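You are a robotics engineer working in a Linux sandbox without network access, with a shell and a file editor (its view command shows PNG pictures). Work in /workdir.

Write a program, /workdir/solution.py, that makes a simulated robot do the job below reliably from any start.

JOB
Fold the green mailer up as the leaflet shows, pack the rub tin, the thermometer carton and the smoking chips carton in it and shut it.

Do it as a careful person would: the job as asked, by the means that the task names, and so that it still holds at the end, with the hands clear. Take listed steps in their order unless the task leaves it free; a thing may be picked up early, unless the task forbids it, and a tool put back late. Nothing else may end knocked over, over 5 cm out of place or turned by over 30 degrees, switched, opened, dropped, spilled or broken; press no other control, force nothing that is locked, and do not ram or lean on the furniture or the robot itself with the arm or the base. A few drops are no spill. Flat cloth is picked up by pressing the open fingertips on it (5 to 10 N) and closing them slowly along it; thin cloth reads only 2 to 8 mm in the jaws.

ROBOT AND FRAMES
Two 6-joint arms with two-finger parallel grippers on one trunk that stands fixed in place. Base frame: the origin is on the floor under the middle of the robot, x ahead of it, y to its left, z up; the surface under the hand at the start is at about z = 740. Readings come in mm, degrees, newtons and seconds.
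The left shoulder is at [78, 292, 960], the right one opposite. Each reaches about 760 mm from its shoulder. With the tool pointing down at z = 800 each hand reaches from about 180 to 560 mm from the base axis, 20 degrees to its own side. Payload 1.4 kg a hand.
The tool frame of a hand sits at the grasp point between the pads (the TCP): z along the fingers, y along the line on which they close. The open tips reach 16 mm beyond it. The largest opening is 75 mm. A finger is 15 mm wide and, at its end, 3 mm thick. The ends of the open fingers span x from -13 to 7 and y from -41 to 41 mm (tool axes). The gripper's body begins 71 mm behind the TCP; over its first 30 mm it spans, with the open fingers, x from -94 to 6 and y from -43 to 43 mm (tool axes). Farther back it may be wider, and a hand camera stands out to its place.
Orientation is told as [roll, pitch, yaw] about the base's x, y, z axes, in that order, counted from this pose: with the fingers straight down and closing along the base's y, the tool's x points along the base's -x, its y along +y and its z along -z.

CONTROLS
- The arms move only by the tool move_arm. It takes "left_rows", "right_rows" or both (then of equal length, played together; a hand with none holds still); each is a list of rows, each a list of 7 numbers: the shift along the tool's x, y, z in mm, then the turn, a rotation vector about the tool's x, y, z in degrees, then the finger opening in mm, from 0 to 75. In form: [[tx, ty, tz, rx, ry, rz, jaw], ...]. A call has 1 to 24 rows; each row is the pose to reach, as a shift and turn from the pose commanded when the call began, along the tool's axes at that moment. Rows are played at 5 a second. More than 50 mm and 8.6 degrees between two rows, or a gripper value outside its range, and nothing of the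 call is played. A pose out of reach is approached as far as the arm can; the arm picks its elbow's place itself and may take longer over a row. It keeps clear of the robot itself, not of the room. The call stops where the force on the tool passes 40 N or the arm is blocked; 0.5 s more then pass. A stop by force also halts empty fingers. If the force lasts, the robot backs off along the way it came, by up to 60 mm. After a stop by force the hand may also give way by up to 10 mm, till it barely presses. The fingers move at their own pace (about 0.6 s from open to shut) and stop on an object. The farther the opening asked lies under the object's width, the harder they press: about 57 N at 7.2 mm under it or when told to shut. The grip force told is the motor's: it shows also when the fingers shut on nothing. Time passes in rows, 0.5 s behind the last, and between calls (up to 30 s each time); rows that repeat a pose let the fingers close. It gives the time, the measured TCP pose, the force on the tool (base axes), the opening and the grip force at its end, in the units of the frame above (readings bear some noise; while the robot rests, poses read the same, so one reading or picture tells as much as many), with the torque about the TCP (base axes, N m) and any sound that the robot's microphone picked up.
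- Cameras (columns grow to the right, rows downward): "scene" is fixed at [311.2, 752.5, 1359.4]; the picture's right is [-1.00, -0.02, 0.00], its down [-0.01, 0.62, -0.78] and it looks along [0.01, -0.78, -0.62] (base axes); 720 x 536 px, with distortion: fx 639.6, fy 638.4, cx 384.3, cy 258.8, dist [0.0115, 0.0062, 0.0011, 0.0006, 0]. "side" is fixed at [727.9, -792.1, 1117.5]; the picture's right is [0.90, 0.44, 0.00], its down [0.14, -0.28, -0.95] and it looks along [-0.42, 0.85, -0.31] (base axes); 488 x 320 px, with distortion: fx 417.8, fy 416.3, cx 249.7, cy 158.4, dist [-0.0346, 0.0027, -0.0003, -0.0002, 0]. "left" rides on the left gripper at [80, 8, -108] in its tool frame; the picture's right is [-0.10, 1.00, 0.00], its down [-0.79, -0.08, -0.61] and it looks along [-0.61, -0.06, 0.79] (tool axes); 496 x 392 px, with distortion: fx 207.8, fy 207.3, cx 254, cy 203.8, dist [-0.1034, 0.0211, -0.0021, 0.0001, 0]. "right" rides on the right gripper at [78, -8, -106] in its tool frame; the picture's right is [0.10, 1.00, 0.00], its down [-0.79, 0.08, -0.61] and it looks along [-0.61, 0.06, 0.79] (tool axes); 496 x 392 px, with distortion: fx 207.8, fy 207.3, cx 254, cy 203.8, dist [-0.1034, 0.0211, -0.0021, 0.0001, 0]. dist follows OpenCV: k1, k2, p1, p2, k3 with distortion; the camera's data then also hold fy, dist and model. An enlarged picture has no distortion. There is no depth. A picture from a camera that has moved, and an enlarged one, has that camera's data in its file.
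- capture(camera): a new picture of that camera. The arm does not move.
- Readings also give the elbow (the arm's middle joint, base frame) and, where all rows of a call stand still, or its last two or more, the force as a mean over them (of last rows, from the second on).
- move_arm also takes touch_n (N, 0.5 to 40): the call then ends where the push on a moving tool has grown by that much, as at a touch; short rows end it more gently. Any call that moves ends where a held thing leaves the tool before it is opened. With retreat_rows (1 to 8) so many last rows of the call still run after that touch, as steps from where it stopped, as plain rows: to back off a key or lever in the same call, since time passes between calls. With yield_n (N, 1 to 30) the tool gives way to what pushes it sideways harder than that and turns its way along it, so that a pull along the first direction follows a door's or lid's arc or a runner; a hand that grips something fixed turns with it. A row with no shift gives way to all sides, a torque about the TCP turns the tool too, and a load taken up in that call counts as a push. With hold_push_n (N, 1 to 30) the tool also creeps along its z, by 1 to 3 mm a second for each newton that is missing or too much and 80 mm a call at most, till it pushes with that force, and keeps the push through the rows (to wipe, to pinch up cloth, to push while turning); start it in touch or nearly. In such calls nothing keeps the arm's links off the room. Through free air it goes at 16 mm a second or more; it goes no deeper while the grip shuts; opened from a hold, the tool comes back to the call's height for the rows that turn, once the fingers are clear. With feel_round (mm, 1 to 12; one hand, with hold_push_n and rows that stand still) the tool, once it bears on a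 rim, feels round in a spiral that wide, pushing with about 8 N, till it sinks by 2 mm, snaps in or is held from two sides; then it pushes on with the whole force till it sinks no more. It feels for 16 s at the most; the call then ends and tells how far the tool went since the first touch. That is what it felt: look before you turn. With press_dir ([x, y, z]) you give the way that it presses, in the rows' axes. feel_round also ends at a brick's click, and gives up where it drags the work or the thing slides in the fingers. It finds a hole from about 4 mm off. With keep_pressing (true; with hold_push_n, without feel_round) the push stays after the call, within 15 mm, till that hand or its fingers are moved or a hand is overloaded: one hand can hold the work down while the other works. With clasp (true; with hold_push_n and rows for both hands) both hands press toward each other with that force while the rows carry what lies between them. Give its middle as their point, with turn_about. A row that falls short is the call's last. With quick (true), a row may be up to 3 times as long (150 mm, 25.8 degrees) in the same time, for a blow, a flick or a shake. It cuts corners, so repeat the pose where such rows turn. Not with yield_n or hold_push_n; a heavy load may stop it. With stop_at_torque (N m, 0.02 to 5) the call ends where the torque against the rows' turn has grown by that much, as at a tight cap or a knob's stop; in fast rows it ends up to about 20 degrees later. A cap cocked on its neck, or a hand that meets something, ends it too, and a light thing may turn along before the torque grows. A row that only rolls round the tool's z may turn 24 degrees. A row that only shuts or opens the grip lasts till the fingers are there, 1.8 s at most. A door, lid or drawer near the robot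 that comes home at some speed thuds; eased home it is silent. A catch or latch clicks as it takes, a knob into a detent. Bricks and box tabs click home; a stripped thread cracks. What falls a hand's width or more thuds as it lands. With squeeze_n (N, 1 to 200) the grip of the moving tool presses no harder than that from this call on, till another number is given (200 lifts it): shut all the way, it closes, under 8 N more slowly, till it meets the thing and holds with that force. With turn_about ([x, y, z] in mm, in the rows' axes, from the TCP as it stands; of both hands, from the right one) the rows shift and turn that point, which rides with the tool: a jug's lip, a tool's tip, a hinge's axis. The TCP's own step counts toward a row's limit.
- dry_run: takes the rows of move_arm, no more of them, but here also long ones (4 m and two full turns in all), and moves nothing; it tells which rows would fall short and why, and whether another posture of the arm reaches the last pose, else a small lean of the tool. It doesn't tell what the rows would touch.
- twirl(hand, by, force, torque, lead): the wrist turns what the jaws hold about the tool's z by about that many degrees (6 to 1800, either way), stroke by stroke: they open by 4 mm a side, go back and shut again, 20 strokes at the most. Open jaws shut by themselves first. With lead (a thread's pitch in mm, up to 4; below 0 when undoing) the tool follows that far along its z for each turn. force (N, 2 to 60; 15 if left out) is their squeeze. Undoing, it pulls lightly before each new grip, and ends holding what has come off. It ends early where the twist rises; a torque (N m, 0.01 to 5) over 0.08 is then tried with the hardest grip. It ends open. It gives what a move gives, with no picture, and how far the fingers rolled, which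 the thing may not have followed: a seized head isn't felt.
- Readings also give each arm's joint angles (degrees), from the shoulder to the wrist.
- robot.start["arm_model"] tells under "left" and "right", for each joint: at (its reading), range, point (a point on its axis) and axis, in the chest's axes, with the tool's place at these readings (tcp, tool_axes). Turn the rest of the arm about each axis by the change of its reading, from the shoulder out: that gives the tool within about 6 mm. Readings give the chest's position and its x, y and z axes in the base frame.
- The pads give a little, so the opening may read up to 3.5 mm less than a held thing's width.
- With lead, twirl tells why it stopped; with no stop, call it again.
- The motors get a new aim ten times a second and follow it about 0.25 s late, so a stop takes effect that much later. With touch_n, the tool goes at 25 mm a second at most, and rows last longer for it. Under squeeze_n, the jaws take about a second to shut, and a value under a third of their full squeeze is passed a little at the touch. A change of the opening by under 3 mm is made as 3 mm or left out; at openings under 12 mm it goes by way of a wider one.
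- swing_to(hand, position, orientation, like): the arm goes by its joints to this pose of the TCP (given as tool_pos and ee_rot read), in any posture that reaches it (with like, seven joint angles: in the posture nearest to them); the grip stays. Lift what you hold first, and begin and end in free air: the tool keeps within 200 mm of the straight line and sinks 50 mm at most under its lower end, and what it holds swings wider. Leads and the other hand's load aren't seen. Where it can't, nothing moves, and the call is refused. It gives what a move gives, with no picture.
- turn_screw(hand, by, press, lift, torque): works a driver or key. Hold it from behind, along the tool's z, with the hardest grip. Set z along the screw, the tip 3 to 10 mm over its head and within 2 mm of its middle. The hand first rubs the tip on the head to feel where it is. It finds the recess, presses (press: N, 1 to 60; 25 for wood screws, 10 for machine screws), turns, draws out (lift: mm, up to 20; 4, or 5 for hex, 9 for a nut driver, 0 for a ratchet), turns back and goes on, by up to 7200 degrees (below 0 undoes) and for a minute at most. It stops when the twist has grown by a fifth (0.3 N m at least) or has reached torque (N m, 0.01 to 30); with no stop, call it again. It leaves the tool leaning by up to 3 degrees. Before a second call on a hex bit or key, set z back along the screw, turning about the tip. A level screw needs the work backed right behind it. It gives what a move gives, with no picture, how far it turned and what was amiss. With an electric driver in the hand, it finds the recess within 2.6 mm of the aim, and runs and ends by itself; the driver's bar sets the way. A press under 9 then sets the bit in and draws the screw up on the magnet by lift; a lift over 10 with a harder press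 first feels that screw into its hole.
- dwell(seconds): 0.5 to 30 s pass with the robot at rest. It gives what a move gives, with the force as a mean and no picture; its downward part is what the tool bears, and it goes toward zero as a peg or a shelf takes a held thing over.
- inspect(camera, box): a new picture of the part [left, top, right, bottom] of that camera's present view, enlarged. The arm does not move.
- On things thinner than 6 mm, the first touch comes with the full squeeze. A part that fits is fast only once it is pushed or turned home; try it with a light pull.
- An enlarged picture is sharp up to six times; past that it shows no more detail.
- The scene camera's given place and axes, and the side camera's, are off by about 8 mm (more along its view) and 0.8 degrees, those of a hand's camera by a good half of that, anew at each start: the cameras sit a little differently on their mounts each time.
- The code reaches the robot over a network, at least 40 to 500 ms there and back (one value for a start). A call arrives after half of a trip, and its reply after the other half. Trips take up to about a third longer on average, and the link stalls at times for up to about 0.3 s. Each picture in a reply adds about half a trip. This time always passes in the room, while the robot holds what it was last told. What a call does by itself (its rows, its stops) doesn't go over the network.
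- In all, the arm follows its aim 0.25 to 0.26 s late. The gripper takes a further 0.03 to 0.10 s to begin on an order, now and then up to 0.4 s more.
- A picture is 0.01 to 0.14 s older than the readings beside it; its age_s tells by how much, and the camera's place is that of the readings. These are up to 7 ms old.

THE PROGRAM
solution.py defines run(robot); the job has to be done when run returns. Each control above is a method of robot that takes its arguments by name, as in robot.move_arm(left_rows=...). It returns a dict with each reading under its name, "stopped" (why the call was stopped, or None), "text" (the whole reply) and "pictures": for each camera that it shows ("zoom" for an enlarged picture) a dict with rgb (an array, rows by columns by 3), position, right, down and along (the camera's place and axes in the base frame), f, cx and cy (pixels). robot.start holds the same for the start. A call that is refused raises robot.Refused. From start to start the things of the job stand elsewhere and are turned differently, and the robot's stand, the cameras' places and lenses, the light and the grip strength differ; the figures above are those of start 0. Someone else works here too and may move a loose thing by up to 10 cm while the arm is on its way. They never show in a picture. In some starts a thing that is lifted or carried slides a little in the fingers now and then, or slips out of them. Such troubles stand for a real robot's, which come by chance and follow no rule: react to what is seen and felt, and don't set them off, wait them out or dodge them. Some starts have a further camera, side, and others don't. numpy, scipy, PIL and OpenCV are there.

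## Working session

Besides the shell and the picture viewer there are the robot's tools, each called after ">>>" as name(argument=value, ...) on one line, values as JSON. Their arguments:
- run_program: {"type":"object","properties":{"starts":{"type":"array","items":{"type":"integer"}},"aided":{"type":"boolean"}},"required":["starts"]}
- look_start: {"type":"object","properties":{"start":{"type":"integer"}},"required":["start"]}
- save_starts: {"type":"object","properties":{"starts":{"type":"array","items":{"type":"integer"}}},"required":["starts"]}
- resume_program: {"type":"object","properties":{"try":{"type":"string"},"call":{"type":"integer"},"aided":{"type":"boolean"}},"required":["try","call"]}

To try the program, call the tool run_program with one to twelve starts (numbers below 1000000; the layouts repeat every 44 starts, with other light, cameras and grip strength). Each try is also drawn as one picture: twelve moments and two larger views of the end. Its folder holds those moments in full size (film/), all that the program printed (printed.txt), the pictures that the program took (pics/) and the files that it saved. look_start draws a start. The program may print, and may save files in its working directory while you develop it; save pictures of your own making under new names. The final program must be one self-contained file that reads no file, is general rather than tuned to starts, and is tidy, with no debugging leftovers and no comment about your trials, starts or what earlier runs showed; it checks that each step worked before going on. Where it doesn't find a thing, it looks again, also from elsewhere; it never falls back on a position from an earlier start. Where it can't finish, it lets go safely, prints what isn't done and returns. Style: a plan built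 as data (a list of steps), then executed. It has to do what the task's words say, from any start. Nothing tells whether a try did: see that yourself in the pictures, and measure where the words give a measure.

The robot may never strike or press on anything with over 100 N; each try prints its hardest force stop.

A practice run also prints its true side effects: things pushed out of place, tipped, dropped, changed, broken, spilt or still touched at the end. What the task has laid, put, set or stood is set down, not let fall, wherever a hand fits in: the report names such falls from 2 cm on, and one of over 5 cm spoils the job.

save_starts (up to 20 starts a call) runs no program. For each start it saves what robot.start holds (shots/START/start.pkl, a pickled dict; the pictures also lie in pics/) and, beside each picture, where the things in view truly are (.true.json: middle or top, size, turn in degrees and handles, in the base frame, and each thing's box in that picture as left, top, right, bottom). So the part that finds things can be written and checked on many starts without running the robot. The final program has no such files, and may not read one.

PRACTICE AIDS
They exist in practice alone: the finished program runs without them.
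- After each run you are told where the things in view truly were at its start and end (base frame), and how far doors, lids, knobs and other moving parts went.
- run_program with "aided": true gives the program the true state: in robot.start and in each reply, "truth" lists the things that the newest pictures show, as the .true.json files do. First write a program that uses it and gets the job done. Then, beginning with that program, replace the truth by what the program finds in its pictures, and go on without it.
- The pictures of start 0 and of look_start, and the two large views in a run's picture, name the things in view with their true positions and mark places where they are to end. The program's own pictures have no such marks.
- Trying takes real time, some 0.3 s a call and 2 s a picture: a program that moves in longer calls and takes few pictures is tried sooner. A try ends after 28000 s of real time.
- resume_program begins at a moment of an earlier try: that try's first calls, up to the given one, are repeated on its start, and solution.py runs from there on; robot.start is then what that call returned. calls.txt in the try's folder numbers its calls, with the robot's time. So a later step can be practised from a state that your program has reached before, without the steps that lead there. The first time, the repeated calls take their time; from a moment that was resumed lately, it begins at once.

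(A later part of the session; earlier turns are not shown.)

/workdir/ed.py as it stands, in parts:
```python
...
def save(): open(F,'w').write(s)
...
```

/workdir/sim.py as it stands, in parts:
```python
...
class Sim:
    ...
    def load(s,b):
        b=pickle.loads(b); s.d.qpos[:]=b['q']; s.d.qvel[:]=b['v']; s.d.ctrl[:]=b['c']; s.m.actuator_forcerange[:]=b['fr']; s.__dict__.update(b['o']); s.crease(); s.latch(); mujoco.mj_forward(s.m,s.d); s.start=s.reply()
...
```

View /workdir/runs/075_start100/film.png

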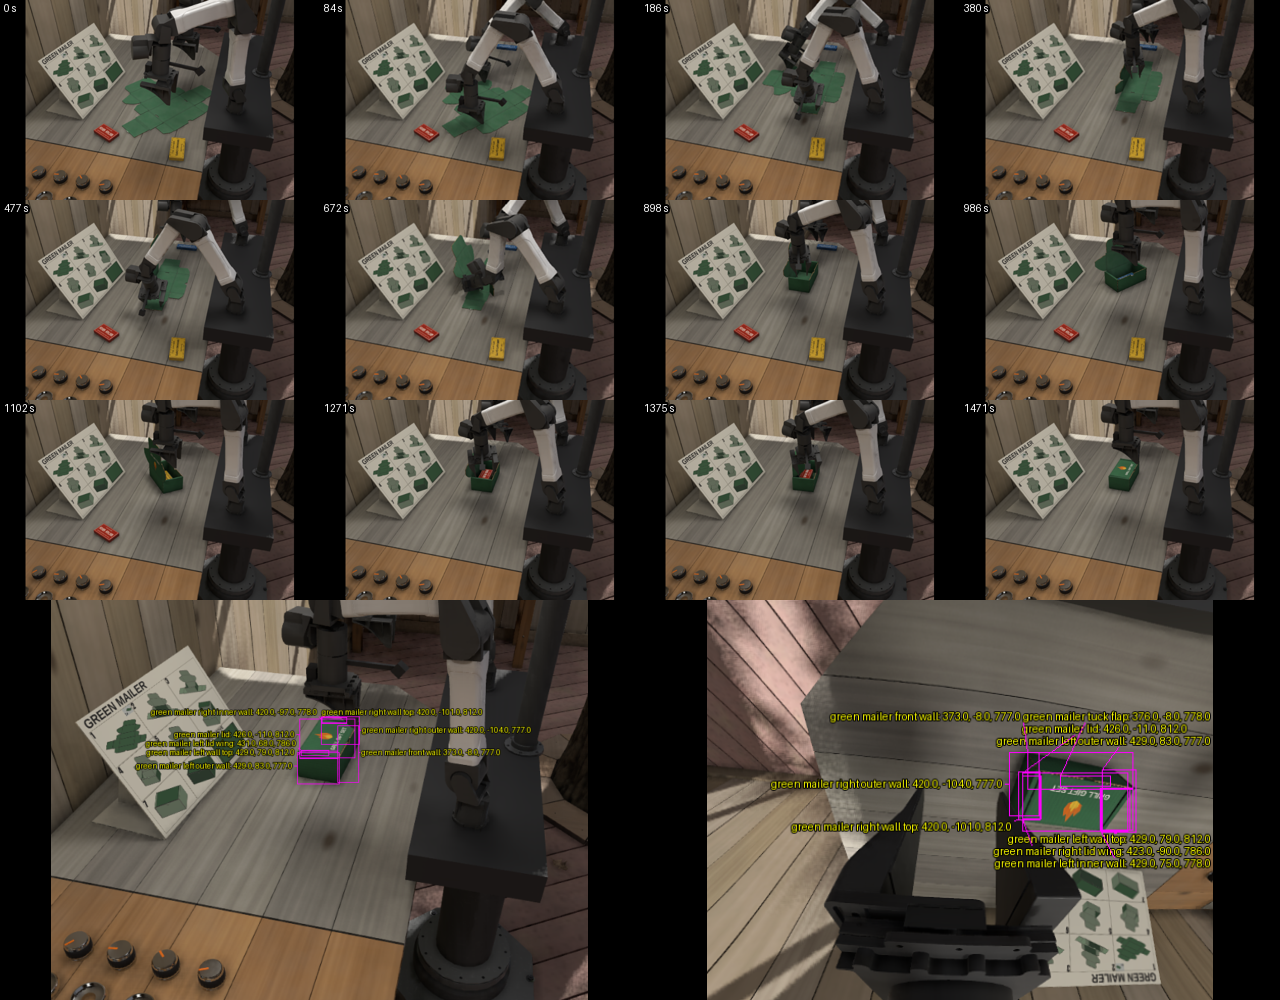

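```bash
cd /workdir && cmp solution.py exp/solution_075.py && echo same && wc -l solution.py && ls -d runs/075_* && cat grid.py && python3 -c "
import pickle
for r in pickle.load(open('o1.pkl','rb')): print(r)
" && cat tmp47.py && ls runs/075_start100/film
```

```text
same
2283 solution.py
runs/075_start100
runs/075_start108
runs/075_start111
runs/075_start112
runs/075_start123
runs/075_start126
runs/075_start127
runs/075_start131
runs/075_start148
runs/075_start88
runs/075_start93
runs/075_start95
import sys, numpy as np
from PIL import Image, ImageDraw
def grid(files, out, cols=3, w=None, label=True):
    ims=[Image.open(f).convert('RGB') for f in files]
    if w: ims=[i.resize((w,int(i.height*w/i.width)),Image.LANCZOS) for i in ims]
    W=max(i.width for i in ims); H=max(i.height for i in ims)
    rows=(len(ims)+cols-1)//cols
    g=Image.new('RGB',(W*cols,H*rows))
    for k,i in enumerate(ims):
        if label: ImageDraw.Draw(i).text((3,3),files[k].split('/')[-1],fill=(255,255,0))
        g.paste(i,((k%cols)*W,(k//cols)*H))
    g.save(out)
if __name__=='__main__':
    grid(sys.argv[4:],sys.argv[1],int(sys.argv[2]),int(sys.argv[3]) or None)
('runs/075_start88', ['605_right', '667_left', '701_left'])
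('runs/075_start93', ['604_left', '606_left', '638_left'])
('runs/075_start95', ['581_right', '640_left', '685_left'])
('runs/075_start100', ['536_right', '599_left', '631_left'])
('runs/075_start108', ['645_right', '705_left', '757_left'])
('runs/075_start111', ['647_right', '706_left', '740_left'])
('runs/075_start112', ['711_left', '713_left', '744_left'])
('runs/075_start123', ['726_right', '788_left', '824_left'])
('runs/075_start126', ['633_left', '635_left', '666_left'])
('runs/075_start127', ['626_right', '688_left', '741_left'])
('runs/075_start131', ['657_right', '720_left', '787_left'])
('runs/075_start148', ['543_right', '605_left', '637_left'])
from rv import *
import glob,os
from PIL import Image
rows=[]
for d in sorted(glob.glob('runs/075_*'),key=lambda d:int(d.split('start')[1])):
    fs=sorted((os.path.basename(f)[:-4] for f in glob.glob(d+'/pics/*.png')),key=lambda n:int(n.split('_')[0]))
    # the looks into the box: hand camera right over the box, looking down, late in the run
    sel=[]
    for f in fs:
        if f.split('_')[1] not in HANDS or int(f.split('_')[0])<400: continue
        j=json.load(open(f'{d}/pics/{f}.json')); p=np.array(j['position']); a=np.array(j['along'])
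        hit=p+a*(775-p[2])/a[2]
        sel.append((f,p,a,hit))
    look=[f for f,p,a,h in sel if a[2]<-0.6 and np.hypot(p[0]-420,p[1])<130 and 960<p[2]<1010]
    print(d,look)
    rows.append((d,look[-3:]))
pickle.dump(rows,open('o1.pkl','wb'))
00_0s.png
01_84s.png
02_186s.png
03_380s.png
04_477s.png
05_672s.png
06_898s.png
07_986s.png
08_1102s.png
09_1271s.png
10_1375s.png
11_1471s.png
```

```bash
cd /workdir && python3 - <<'E'
import pickle,glob
from PIL import Image, ImageDraw
rows=pickle.load(open('o1.pkl','rb'))
def g(items,out,cols,w):
    ims=[]
    for lab,f in items:
        i=Image.open(f).convert('RGB'); i=i.resize((w,int(i.height*w/i.width)),Image.LANCZOS)
        ImageDraw.Draw(i).text((3,3),lab,fill=(255,0,0)); ims.append(i)
    H=max(i.height for i in ims); G=Image.new('RGB',(w*cols,H*((len(ims)+cols-1)//cols)))
    for k,i in enumerate(ims): G.paste(i,((k%cols)*w,(k//cols)*H))
    G.save(out)
g([(d[9:]+' '+n[-1],f'{d}/pics/{n[-1]}.png') for d,n in rows],'chk_in.png',4,480)
g([(d[9:],sorted(glob.glob(d+'/film/11_*'))[0]) for d,n in rows],'chk_end.png',4,480)
E
```

```text
(no output)
```

View /workdir/chk_in.png

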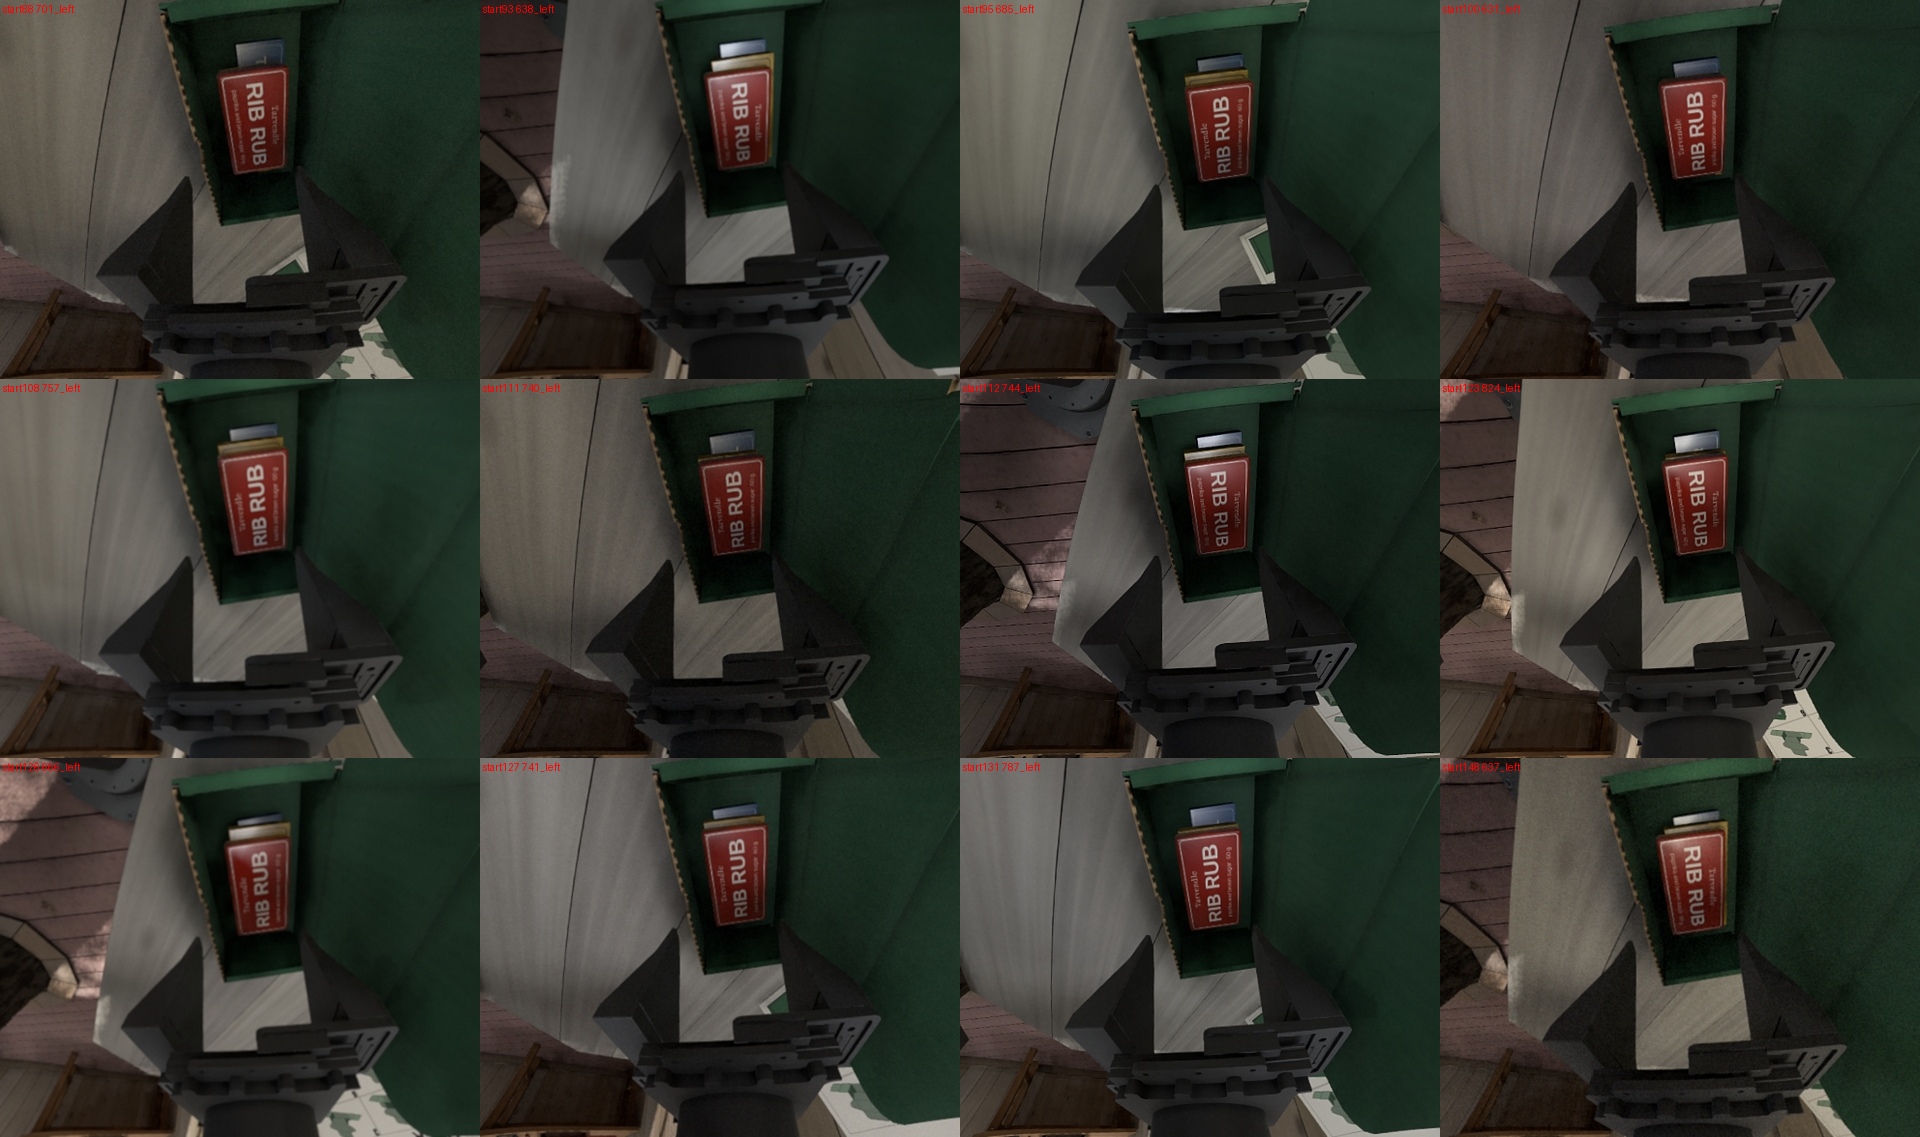

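View /workdir/chk_end.png

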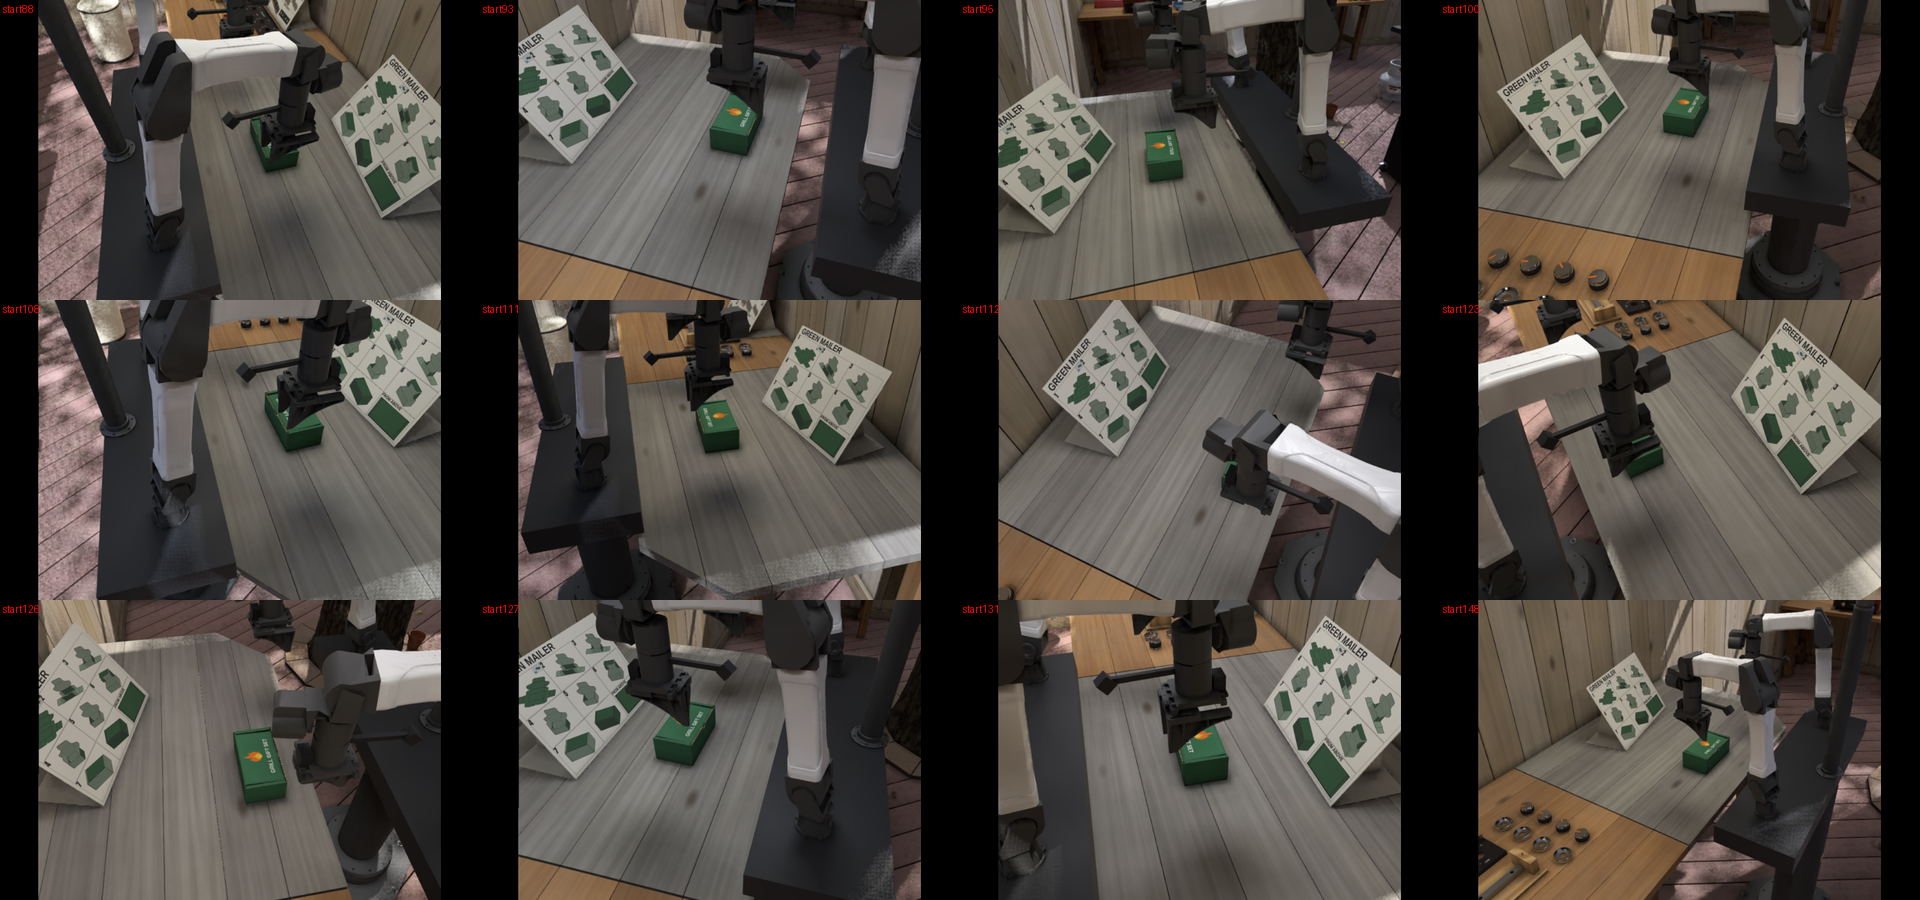

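```bash
cd /workdir && ls runs/075_start112 && python3 grid.py chk_2.png 4 480 runs/075_start88/pics/667_left.png runs/075_start100/pics/599_left.png $(ls runs/075_start112/pics/*.png | sort -t/ -k4 -n | tail -3) $(ls runs/075_start123/pics/*.png | sort -t/ -k4 -n | tail -3); head -5 runs/075_start112/calls.txt | cut -c1-250; for d in runs/075_*; do echo $d $(wc -l < $d/calls.txt) $(grep -ciE "slip|left the|drop|thud|fell" $d/calls.txt); done; cat runs/075_*/calls.txt | sed -E 's/[-0-9.]+/N/g' | cut -c1-110 | sort | uniq -c | sort -rn | head -30
```

```text
calls.txt
film
film.png
pics
printed.txt
solution.py
1 2.8 s move_arm
2 2.8 s capture
3 2.9 s capture
4 3.1 s capture
5 8.6 s move_arm
runs/075_start100 729 0
runs/075_start108 857 0
runs/075_start111 842 0
runs/075_start112 844 0
runs/075_start123 920 0
runs/075_start126 765 0
runs/075_start127 840 0
runs/075_start131 886 0
runs/075_start148 736 0
runs/075_start88 799 0
runs/075_start93 738 0
runs/075_start95 785 0
   6755 N N s move_arm
   2924 N N s capture
     62 N N s dwell
```

View /workdir/chk_2.png

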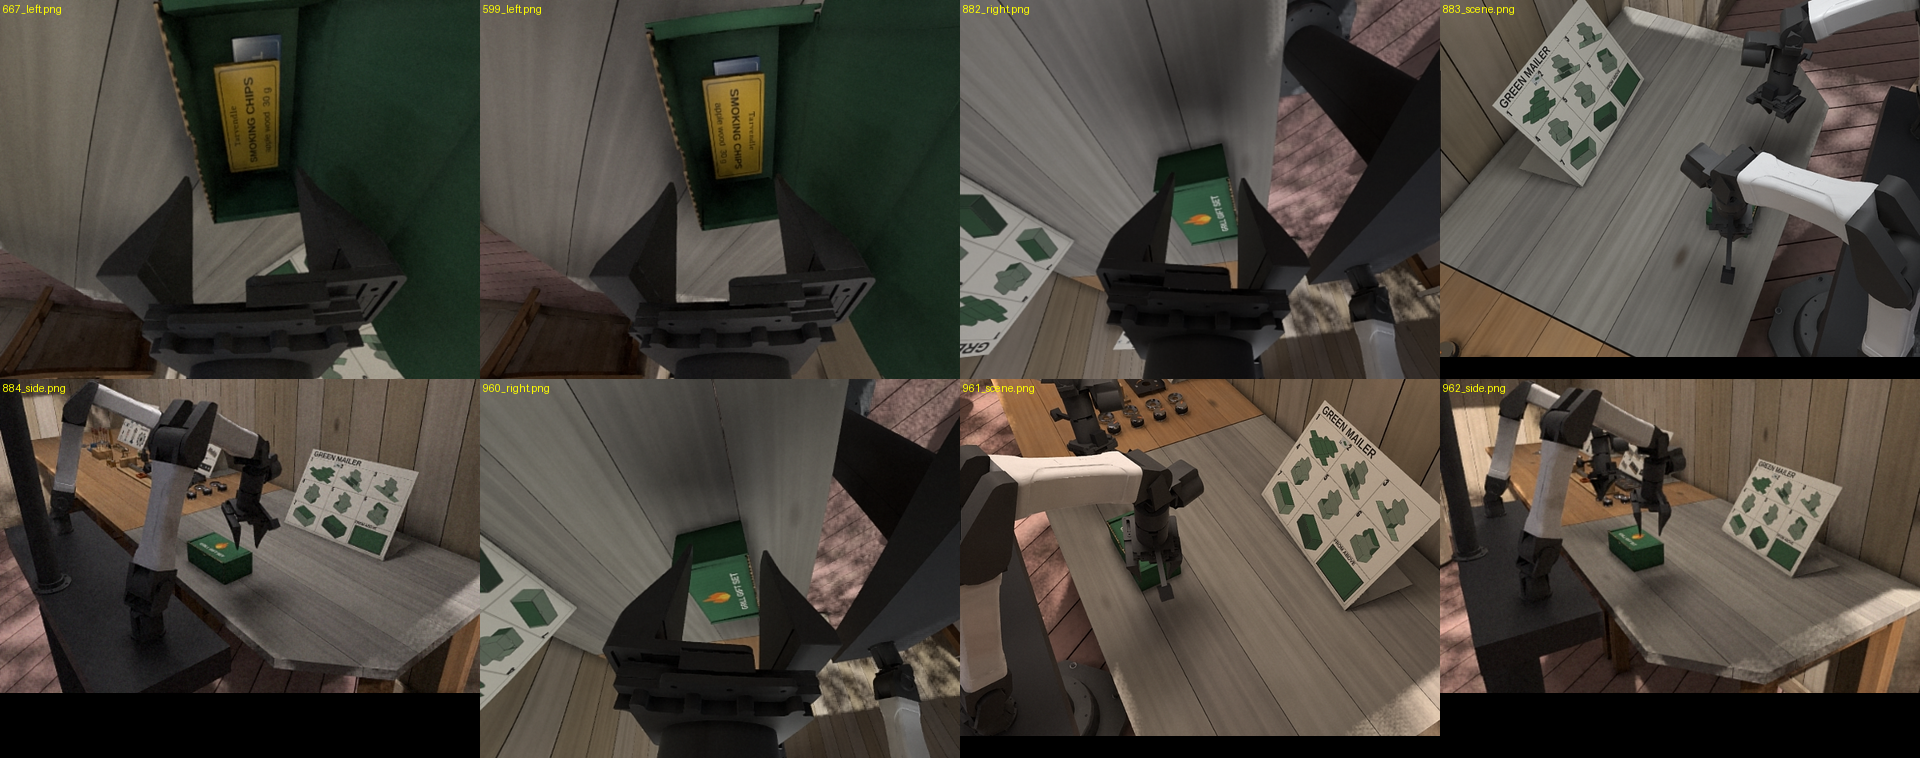

